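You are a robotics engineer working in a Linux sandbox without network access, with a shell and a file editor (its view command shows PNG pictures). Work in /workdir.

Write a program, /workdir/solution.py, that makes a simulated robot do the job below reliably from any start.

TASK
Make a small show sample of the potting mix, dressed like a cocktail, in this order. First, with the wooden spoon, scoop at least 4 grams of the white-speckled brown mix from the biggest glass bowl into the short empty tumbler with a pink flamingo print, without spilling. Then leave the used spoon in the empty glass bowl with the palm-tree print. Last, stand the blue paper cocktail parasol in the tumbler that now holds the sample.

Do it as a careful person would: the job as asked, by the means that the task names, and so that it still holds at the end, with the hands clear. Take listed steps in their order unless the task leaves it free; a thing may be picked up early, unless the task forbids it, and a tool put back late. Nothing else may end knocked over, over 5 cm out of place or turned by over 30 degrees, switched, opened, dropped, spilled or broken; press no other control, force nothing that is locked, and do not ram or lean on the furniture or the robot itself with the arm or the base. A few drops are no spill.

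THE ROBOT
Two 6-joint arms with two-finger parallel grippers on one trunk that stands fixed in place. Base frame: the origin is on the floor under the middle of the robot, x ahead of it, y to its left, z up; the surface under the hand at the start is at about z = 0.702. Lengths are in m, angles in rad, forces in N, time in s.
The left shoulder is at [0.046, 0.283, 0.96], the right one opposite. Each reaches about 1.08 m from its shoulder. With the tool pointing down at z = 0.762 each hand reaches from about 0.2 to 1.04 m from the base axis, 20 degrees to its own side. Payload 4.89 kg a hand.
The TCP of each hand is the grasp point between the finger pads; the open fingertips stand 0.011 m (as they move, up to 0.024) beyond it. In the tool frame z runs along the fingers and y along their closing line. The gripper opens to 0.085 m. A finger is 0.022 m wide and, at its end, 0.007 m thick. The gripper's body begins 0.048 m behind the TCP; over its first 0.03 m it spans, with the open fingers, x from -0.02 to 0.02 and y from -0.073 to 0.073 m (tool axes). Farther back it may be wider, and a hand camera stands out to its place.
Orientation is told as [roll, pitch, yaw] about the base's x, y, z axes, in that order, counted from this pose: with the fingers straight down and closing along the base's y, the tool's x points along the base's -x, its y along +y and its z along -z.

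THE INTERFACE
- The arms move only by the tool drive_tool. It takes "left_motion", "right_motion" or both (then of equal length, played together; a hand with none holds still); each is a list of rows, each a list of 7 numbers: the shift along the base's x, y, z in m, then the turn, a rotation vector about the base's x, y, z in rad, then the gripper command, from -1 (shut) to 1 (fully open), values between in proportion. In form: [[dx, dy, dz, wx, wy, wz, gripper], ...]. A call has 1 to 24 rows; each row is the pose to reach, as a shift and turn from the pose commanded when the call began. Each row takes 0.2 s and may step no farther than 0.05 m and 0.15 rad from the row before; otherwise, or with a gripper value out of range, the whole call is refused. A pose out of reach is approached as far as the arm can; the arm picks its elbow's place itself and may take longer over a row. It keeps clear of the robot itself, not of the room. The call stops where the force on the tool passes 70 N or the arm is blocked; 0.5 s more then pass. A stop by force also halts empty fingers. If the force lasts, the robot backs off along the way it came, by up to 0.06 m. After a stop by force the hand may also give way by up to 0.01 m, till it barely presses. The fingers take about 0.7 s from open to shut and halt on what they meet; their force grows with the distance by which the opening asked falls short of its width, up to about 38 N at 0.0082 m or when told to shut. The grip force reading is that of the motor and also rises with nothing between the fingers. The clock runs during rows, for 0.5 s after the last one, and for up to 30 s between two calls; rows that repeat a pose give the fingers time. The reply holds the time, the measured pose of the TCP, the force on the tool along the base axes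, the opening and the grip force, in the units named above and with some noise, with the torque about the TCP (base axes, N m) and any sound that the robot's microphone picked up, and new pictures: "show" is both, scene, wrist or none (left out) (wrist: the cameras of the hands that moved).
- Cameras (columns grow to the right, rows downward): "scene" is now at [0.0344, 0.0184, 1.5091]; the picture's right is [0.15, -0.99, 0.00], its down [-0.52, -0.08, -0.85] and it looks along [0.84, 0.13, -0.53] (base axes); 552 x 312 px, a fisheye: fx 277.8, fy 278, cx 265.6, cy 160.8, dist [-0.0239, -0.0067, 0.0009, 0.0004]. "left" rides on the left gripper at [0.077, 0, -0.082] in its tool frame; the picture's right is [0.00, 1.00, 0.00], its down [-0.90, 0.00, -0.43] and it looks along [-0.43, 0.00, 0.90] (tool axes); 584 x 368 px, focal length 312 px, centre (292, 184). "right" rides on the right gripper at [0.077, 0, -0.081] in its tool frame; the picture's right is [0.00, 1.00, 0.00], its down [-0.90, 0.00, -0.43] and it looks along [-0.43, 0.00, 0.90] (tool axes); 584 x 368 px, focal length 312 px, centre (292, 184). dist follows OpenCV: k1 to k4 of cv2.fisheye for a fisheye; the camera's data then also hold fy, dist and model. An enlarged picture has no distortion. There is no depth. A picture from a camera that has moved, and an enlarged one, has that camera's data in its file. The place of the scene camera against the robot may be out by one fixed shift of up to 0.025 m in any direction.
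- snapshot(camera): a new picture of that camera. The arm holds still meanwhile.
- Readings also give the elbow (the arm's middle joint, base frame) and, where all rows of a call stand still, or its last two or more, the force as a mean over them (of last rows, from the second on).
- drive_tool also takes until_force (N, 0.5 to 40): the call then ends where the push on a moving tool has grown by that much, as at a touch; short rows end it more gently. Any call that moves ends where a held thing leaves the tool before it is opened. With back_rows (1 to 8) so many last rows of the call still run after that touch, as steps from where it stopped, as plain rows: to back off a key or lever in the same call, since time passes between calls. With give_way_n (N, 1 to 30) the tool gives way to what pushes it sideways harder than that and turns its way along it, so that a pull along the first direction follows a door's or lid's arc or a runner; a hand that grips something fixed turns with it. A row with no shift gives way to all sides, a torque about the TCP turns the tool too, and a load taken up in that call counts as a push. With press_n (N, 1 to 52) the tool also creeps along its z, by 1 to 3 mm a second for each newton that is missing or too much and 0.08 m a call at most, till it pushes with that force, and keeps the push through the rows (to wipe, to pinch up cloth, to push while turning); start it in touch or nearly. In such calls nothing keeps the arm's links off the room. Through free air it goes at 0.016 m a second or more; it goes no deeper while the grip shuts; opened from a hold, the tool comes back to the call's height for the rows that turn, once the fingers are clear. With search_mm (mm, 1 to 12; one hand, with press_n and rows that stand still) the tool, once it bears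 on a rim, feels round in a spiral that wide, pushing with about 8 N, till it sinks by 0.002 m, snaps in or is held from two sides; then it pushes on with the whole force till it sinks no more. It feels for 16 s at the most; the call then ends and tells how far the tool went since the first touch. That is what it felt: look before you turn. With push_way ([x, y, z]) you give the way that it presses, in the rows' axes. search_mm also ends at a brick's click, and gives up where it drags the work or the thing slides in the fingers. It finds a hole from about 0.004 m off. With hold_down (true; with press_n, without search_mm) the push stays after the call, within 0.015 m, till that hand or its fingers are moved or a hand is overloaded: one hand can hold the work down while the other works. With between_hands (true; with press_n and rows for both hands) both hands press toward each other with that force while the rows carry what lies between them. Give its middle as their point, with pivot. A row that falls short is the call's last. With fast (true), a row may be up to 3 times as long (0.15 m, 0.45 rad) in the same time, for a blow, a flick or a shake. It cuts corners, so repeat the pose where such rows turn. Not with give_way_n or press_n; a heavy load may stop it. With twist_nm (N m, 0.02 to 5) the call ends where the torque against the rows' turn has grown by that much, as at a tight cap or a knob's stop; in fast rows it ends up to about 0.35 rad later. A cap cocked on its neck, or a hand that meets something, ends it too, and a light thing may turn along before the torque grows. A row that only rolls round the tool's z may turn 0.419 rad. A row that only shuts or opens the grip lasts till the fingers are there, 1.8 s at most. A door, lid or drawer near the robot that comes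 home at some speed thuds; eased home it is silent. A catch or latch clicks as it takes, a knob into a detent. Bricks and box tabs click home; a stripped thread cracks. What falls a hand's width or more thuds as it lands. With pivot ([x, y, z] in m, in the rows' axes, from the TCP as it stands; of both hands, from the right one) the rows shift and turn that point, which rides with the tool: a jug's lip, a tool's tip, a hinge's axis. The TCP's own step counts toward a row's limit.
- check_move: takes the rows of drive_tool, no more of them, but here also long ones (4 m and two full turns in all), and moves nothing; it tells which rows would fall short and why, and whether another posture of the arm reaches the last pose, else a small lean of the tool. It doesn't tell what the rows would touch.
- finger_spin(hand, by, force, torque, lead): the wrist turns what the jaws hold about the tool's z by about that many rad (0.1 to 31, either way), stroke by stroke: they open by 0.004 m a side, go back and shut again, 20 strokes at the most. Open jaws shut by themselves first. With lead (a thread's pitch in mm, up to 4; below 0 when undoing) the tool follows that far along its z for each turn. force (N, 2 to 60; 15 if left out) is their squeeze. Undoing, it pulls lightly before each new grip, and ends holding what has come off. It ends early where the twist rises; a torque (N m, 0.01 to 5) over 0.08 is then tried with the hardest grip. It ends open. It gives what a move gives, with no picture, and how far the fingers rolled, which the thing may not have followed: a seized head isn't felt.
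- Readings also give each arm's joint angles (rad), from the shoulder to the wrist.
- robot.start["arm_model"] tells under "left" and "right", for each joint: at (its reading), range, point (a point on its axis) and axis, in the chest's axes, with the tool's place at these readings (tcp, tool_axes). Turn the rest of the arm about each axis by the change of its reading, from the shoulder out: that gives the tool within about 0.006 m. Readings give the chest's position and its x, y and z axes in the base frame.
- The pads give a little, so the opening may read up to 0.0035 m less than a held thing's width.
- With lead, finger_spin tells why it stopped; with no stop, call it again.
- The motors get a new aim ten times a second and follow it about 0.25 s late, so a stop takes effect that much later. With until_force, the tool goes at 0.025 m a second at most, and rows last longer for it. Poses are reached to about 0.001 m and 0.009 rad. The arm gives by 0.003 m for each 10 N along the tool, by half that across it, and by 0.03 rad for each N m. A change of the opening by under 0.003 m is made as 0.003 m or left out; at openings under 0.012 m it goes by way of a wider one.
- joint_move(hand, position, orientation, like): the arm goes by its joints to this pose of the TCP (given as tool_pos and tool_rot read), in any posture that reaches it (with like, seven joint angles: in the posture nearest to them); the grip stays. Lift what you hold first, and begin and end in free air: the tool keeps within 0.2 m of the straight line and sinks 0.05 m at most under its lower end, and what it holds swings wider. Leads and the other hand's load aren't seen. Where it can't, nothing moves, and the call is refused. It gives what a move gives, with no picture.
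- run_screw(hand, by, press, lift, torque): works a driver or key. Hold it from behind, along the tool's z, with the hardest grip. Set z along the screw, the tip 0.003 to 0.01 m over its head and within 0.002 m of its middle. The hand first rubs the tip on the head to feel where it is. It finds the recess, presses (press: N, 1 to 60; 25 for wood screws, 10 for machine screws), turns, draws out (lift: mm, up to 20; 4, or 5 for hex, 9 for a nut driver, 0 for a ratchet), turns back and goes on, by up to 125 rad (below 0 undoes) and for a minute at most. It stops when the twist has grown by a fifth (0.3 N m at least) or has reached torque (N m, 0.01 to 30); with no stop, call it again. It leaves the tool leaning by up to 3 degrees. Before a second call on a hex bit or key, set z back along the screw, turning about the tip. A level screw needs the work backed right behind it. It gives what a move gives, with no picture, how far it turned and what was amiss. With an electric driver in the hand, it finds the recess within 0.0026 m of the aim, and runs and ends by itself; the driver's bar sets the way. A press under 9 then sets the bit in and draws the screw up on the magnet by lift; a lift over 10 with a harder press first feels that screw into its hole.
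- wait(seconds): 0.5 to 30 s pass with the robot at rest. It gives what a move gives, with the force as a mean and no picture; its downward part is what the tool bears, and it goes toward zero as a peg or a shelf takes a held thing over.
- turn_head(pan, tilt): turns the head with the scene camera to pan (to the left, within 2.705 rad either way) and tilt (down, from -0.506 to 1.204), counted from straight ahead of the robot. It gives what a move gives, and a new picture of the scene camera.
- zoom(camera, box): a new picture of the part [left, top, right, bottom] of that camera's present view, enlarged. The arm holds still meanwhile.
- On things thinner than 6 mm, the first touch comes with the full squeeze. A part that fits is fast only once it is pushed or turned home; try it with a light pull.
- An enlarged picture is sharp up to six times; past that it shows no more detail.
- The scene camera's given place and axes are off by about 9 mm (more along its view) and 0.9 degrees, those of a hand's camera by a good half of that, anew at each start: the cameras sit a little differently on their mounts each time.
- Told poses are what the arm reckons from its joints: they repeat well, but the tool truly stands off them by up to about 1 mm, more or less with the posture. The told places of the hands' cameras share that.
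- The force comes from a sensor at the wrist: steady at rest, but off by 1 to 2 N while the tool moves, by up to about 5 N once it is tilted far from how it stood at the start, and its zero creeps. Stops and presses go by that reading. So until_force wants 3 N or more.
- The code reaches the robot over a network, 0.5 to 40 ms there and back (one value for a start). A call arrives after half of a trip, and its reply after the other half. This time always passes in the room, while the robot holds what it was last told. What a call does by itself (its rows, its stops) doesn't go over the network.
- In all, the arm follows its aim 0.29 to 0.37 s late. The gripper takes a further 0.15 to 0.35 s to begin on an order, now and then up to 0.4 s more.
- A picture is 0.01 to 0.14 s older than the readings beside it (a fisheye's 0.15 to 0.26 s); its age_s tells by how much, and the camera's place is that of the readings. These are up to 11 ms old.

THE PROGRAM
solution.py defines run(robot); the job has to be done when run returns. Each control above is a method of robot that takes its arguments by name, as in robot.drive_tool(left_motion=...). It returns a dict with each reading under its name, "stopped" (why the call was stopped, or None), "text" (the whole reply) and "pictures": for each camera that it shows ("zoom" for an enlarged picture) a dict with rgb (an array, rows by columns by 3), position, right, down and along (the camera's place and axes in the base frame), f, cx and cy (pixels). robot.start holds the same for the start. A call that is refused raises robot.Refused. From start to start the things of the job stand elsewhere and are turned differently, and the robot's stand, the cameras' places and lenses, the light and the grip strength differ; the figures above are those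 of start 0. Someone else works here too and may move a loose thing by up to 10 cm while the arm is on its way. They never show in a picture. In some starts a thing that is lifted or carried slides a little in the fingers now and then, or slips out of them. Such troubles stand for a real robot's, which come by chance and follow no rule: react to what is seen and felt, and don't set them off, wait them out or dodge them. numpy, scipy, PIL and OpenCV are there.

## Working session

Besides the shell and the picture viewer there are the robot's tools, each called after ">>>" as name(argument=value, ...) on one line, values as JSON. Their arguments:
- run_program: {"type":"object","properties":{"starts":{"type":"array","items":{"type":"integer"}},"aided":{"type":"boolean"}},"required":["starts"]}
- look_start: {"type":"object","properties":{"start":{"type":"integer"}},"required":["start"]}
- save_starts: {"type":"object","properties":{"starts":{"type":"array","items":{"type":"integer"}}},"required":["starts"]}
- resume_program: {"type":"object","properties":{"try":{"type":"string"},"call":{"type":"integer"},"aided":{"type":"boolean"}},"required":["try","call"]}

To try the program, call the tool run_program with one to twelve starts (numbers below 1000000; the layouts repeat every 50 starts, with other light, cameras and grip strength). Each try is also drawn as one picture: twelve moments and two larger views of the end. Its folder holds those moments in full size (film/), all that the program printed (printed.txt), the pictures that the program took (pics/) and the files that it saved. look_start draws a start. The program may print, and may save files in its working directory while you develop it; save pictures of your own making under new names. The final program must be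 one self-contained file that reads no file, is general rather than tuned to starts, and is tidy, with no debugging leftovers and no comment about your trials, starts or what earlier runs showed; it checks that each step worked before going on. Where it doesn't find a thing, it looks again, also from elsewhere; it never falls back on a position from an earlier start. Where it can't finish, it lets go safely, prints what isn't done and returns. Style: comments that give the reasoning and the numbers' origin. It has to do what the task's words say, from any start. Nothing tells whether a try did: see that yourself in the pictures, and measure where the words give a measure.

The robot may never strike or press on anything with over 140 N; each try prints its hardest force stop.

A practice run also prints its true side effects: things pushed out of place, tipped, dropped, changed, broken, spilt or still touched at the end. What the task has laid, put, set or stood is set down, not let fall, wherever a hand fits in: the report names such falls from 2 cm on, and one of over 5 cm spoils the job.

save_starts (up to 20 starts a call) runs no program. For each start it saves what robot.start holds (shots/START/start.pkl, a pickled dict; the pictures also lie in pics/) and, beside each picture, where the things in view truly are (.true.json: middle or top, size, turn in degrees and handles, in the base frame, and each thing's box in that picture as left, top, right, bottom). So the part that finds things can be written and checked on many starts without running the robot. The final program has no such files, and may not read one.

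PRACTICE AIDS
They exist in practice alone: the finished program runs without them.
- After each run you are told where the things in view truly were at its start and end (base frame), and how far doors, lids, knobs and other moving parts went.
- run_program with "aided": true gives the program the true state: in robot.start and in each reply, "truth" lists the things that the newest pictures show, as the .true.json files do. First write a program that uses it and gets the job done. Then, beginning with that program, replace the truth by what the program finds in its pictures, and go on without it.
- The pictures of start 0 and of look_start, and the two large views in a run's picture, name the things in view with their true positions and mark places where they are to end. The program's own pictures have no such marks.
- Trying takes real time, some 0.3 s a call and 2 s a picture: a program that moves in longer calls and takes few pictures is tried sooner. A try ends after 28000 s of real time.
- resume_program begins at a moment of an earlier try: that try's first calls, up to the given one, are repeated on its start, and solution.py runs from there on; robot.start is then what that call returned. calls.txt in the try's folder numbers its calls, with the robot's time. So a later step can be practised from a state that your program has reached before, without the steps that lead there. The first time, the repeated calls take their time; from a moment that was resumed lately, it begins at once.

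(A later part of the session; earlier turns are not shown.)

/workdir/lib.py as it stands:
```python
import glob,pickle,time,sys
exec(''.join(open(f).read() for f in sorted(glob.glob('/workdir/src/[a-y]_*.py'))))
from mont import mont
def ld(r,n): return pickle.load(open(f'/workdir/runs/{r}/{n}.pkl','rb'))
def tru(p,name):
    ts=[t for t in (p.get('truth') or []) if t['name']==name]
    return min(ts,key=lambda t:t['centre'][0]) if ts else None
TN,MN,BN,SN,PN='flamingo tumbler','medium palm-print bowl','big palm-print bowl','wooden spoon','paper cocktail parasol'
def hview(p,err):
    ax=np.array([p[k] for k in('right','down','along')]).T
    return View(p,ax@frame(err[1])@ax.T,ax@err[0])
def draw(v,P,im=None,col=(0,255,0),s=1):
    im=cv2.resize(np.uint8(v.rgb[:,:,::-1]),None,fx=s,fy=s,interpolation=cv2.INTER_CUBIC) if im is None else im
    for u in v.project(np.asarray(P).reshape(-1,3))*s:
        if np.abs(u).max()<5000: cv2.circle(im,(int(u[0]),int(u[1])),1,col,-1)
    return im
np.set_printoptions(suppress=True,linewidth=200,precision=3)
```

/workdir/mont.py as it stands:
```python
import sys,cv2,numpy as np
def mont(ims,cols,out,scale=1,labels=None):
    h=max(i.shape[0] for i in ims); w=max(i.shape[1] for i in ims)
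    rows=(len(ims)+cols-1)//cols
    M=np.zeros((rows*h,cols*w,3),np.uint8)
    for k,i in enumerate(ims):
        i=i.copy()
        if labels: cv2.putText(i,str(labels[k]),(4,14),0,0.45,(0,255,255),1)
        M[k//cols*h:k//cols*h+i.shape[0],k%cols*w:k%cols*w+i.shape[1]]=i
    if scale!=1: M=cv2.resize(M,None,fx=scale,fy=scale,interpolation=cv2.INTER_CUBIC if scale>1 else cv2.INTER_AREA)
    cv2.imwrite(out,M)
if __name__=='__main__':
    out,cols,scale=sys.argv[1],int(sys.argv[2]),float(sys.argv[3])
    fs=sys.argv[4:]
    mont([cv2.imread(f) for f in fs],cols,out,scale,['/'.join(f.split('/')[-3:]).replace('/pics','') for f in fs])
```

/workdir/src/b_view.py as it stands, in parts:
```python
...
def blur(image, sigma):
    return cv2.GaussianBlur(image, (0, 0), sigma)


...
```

View /workdir/view/a.png

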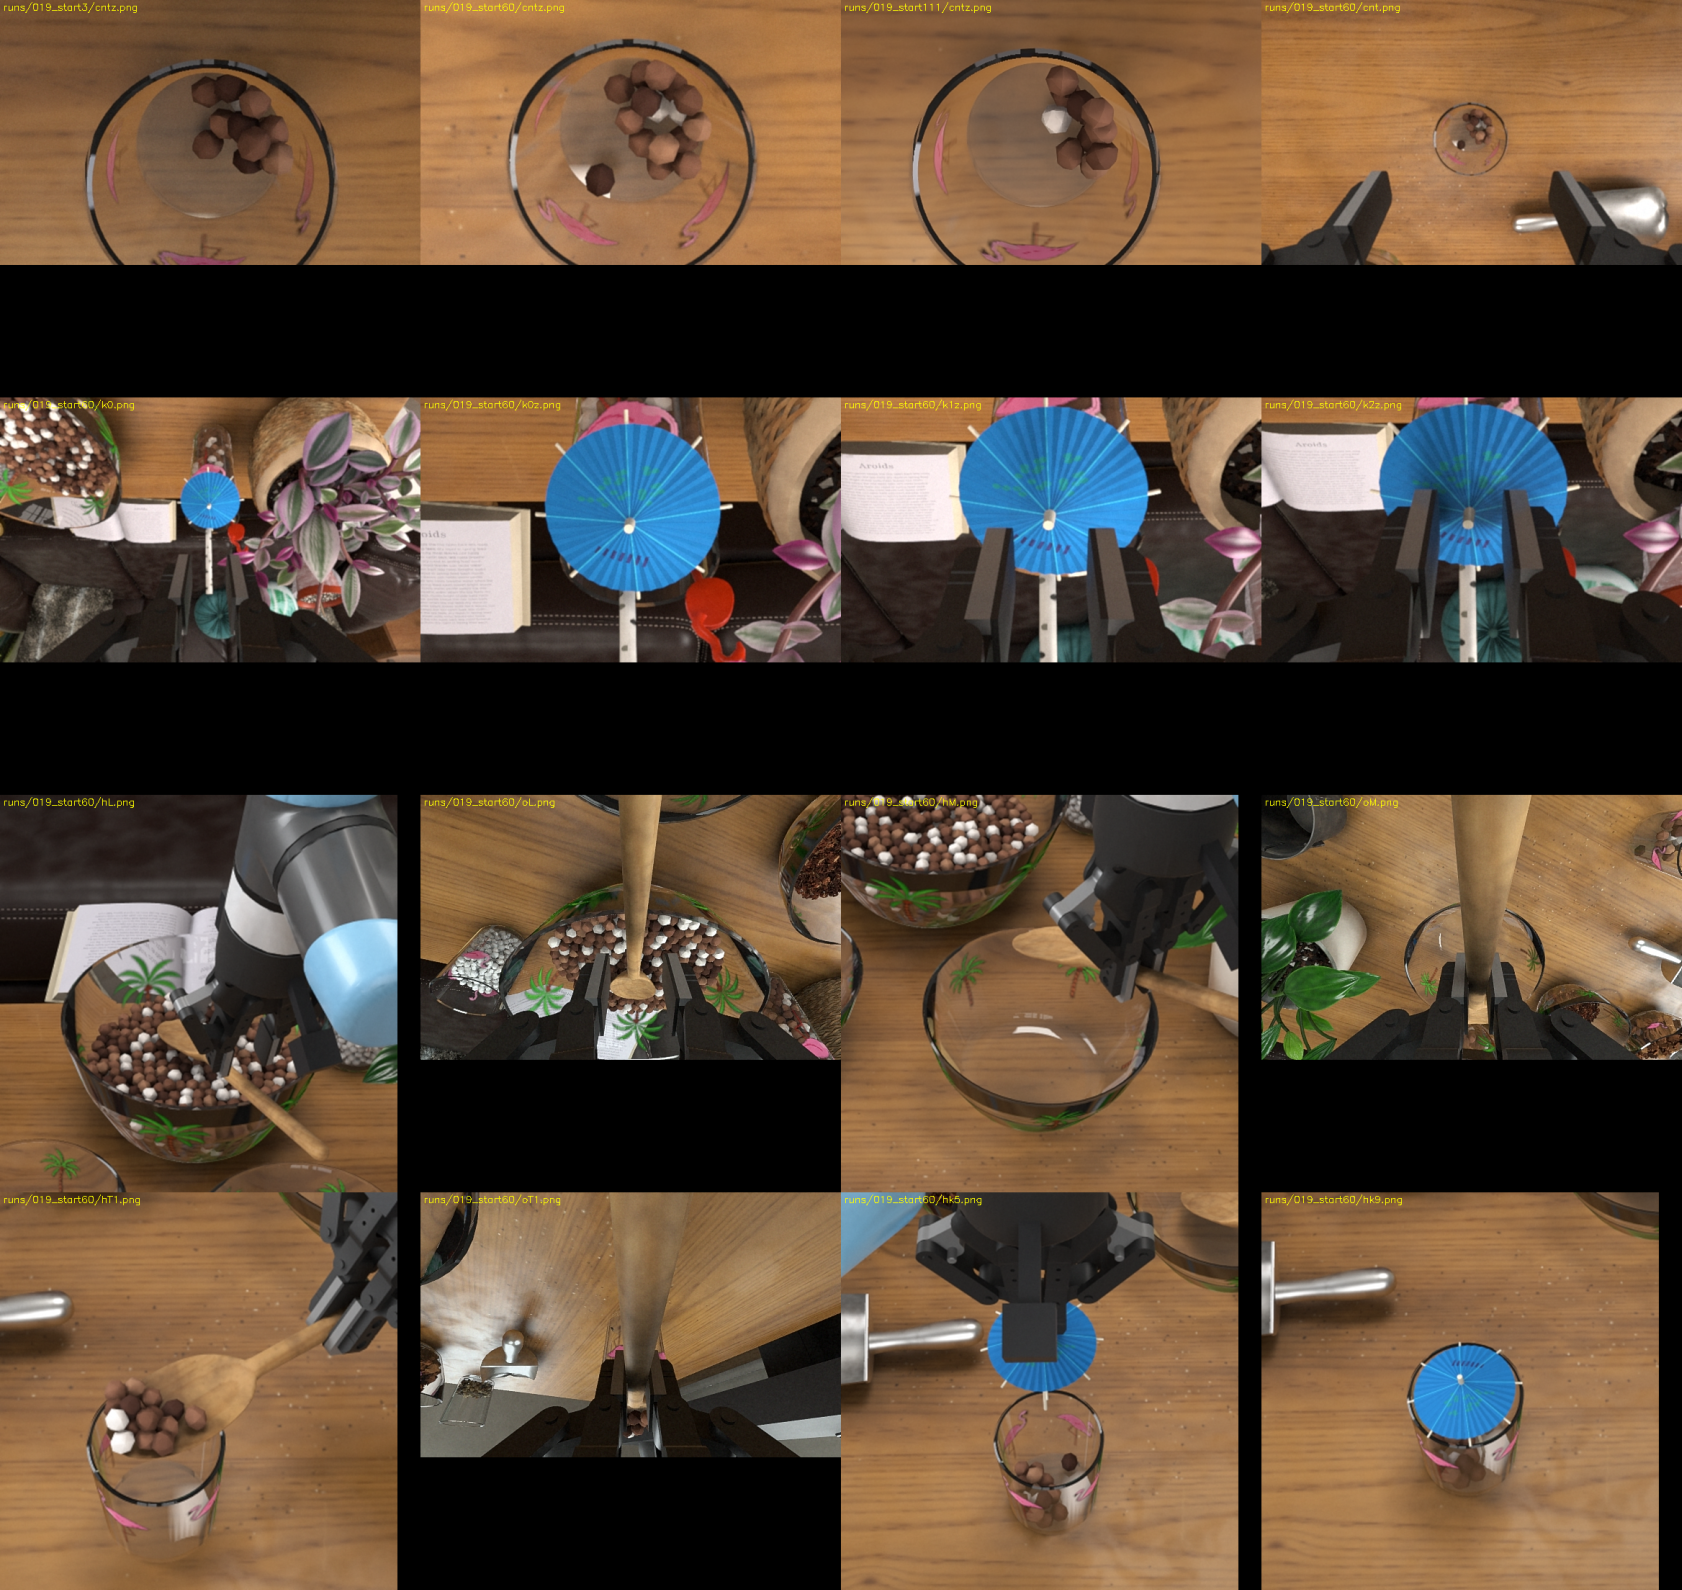

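```bash
cd /workdir && for r in runs/016_start{1,5,7,8,9} runs/017_start3 runs/018_start2; do echo == $r; cut -c1-110 $r/printed.txt | head -32; done; python3 - <<'E'
from lib import *
p=ld('019_start60','cB'); print(p['state'])
E
```

```text
== runs/016_start1
MOVED wooden spoon appr 8.7 [-31. -45.   0.]
MOVED wooden spoon appr 10.0 [ -7. -14.   0.]
  lift 15.9 [222.  -0.   2.  -1.] 0.0123 34.2
  lay 20.7 [222.  -1.  -5.   0.] 0.0119 33.4
  lay 23.9 [222.   0.  -1.  -1.] 0.0119 34.2
 laid -0.085 -0.001 0.813 21 0.0
  deep0.14 31.8 [140.   3.   2.  -0.] 0.0109 33.7
  deep0.14 74.8 [135.  -3.  -0.  -1.] 0.0109 34.1
 laid -0.09 -0.002 0.815 20 0.0
  deep0.21 90.1 [210.   1.   2.  -1.] 0.0115 34.0
  deep0.21 108.3 [210.   1.  -4.  -1.] 0.0115 33.9
  deep0.21 117.6 [208.  -0.  -8.   0.] 0.0115 34.1
  deep0.21 120.7 [206.  -2. -11.   0.] 0.0115 33.7
  deep0.21 133.1 [204.  -1. -15.  -0.] 0.0115 34.2
== runs/016_start5
  lift 11.3 [222.  -1.   2.   0.] 0.0124 36.8
  lift 13.3 [221.  -0.  -5.  -0.] 0.0121 36.4
  lay 18.9 [222.   0.  -1.   0.] 0.0121 36.6
 laid -0.086 -0.001 0.813 21 -1.0
  deep0.14 26.6 [139.   2.   1.   0.] 0.0109 36.9
  deep0.14 38.4 [136.  -2.   1.   0.] 0.0109 36.5
  deep0.14 44.5 [130.  -2.   3.  -1.] 0.0104 36.6
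  deep0.14 50.6 [126.  -4.   4.  -0.] 0.0104 37.0
  deep0.14 62.9 [124.  -4.   5.  -0.] 0.0104 36.9
MOVED wooden spoon lay 79.9 [ 7.  2. -3.]
 laid -0.095 -0.0 0.816 21 0.0
  deep0.21 84.9 [206.   1.   0.  -1.] 0.0116 36.6
  deep0.21 102.9 [204.   1.  -4.  -1.] 0.0116 37.1
  deep0.21 118.2 [205.   0.  -6.   0.] 0.0116 36.5
  deep0.21 127.3 [203.  -0.  -9.  -0.] 0.0116 36.3
== runs/016_start7
  lift 11.6 [222.  -1.   2.  -0.] 0.0125 43.8
  lay 16.7 [221.  -1. -11.  -0.] 0.012 43.9
  lay 20.6 [222.  -0.  -1.  -0.] 0.012 43.7
 laid -0.085 -0.001 0.813 21 0.0
  deep0.14 28.8 [140.   2.   1.  -1.] 0.0109 43.8
  deep0.14 52.8 [135.  -1.   0.  -1.] 0.0109 44.2
  deep0.14 55.8 [129.  -2.   2.  -0.] 0.0104 43.8
  deep0.14 65.0 [123.  -3.   5.  -0.] 0.0104 43.7
  deep0.14 71.0 [118.  -4.   7.  -0.] 0.0104 43.6
MOVED wooden spoon lay 82.0 [14.  2. -4.]
 laid -0.095 -0.002 0.817 22 0.0
  deep0.21 86.7 [204.   2.  -0.  -0.] 0.0117 44.2
  deep0.21 101.7 [203.   1.  -3.  -0.] 0.0112 44.0
== runs/016_start8
MOVED wooden spoon appr 8.6 [53. 67.  0.]
MOVED wooden spoon appr 9.8 [7. 9. 0.]
  lift 16.2 [222.  -1.   2.  -1.] 0.0124 19.9
  lay 21.4 [221.  -1.  -5.  -1.] 0.012 20.0
  lay 22.4 [221.  -1. -10.  -0.] 0.012 19.8
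  lay 25.5 [221.   1.  -1.  -0.] 0.012 19.6
 laid -0.085 -0.0 0.813 21 0.0
  deep0.14 33.4 [139.   2.   0.  -0.] 0.0107 20.1
  deep0.14 57.7 [137.  -2.   1.   0.] 0.0107 19.3
  deep0.14 70.1 [140.  -3.   1.  -0.] 0.0107 19.8
 laid -0.085 -0.001 0.813 21 0.0
  deep0.21 92.3 [215.   2.   0.  -0.] 0.0115 19.6
  deep0.21 95.0 [214.   1.  -3.   0.] 0.0115 19.9
  deep0.21 107.3 [214.  -1.  -9.   0.] 0.0115 20.0
  deep0.21 122.7 [214.  -1. -13.   0.] 0.0115 19.6
== runs/016_start9
  lift 11.2 [222.  -1.   2.  -0.] 0.0125 32.1
  lay 15.6 [222.  -0.  -1.   0.] 0.0125 31.9
  lay 18.8 [222.  -2.   2.   0.] 0.0125 31.9
 laid -0.086 -0.001 0.814 20 0.0
  deep0.14 27.0 [139.   3.   2.  -0.] 0.0106 31.6
 laid -0.085 -0.001 0.813 20 0.0
  deep0.21 83.6 [215.   0.   1.  -1.] 0.0122 31.7
  deep0.21 89.2 [215.  -0.  -3.   0.] 0.0118 31.9
  deep0.21 95.2 [215.  -1.  -5.   1.] 0.0118 32.0
  deep0.21 125.5 [213.  -2. -10.   0.] 0.0118 31.1
== runs/017_start3
{'stopped': None, 'text': "right hand would fall short: row 1, 2, 3 (row 1: the arm would meet the robot's bod
(0.22, -0.1) [(30, '1'), (60, '1'), (75, '1'), (90, '1'), (105, '2'), (120, ''), (150, '')]
(0.22, 0.05) [(30, '2'), (60, '1'), (75, '1'), (90, '1'), (105, ''), (120, ''), (150, '')]
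(0.28, -0.15) [(30, '1'), (60, '1'), (75, '1'), (90, '1'), (105, ''), (120, ''), (150, '')]
(0.28, -0.04) [(30, '1'), (60, '1'), (75, '1'), (90, '1'), (105, ''), (120, ''), (150, '')]
(0.28, 0.1) [(30, '2'), (60, ''), (75, ''), (90, ''), (105, ''), (120, ''), (150, '')]
(0.35, -0.15) [(30, '1'), (60, '1'), (75, '1'), (90, ''), (105, ''), (120, ''), (150, '')]
(0.35, 0.15) [(30, ''), (60, ''), (75, ''), (90, ''), (105, ''), (120, ''), (150, '')]
{'stopped': None, 'text': 'every row is in reach', 'every row is in reach': '', 'pictures': {}}
(0.5, 0.15) [(30, ''), (60, '6'), (75, ''), (90, ''), (105, ''), (120, ''), (150, '')]
== runs/018_start2
MOVED wooden spoon appr 8.8 [-62.  -9.   0.]
MOVED wooden spoon appr 10.0 [-34.  -5.   0.]
  lift 16.4 [222.  -0.   2.   1.] 0.0125 45.3
  deep0.14 32.6 [145.   1.   2.  -1.] 0.0113 44.9
STOP None ['left hand out of reach, approached as far as the arm can: row 2 (row 2: joint 3 at its end (1 is a
  scoop3 135.9 [148.  -0.   2.  -1.] 0.0109 44.6
  scoop9 308.5 [150.  -0.   2.  -0.] 0.0109 44.9
{'stopped': None, 'text': 'taken', 'taken': ''}
```

```bash
cd /workdir && cat > t.py <<'E'
from lib import *
R=['012_start2','012_start6','012_start7','012_start8','019_start3','019_start9','019_start60','019_start111']
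def hues(rgb):
    r,g,b=np.moveaxis(np.log(rgb+8.),-1,0); return r-g,g-b
rows=[]
for r in R:
    p=ld(r,'cT'); a,b=hues(blur(np.float32(p['rgb']),1)); print(r,'hand wood',np.percentile(a,[20,50,80]),np.percentile(b,[20,50,80]),end=' ')
    p=ld(r,'head'); a,b=hues(np.float32(p['rgb'][170:230,200:330])); print('head',np.median(a).round(2),np.median(b).round(2))
ims=[]
for r in R[::2]:
  row=[]
  for n in('cB','cM','cT'):
    p=ld(r,n); rgb=blur(np.float32(p['rgb']),0.7); a,b=hues(rgb); o=np.zeros(rgb.shape,np.uint8)+60
    wood=(a>0.12)&(b>0.2)&(a-0.8*b<0.12); brown=(a-0.8*b>=0.12)&(b>0); pink=(a>0.25)&(b<-0.02); green=(a<-0.2)&(b>0.2); white=(abs(a)<0.15)&(abs(b)<0.15)&(rgb.mean(2)>np.median(rgb.mean(2))*1.2)
    o[wood]=(120,190,230); o[brown]=(20,40,120); o[pink]=(255,0,255); o[green]=(0,255,0); o[white]=255
    row.append(o)
  ims.append(np.hstack(row))
cv2.imwrite('view/a.png',cv2.resize(np.vstack(ims),None,fx=0.8,fy=0.8,interpolation=cv2.INTER_AREA))
E
python3 t.py
```

```text
012_start2 hand wood [0.207 0.261 0.289] [0.281 0.412 0.479] head 0.27 0.39
012_start6 hand wood [0.268 0.321 0.342] [0.325 0.444 0.513] head 0.34 0.45
012_start7 hand wood [0.169 0.21  0.246] [0.242 0.353 0.432] head 0.28 0.39
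012_start8 hand wood [0.24  0.295 0.323] [0.344 0.464 0.52 ] head 0.2 0.33
019_start3 hand wood [0.227 0.291 0.328] [0.244 0.374 0.451] head 0.31 0.4
019_start9 hand wood [0.172 0.224 0.251] [0.224 0.364 0.432] head 0.24 0.33
019_start60 hand wood [0.209 0.265 0.289] [0.297 0.429 0.5  ] head 0.3 0.38
019_start111 hand wood [0.255 0.303 0.338] [0.291 0.425 0.51 ] head 0.29 0.41
```

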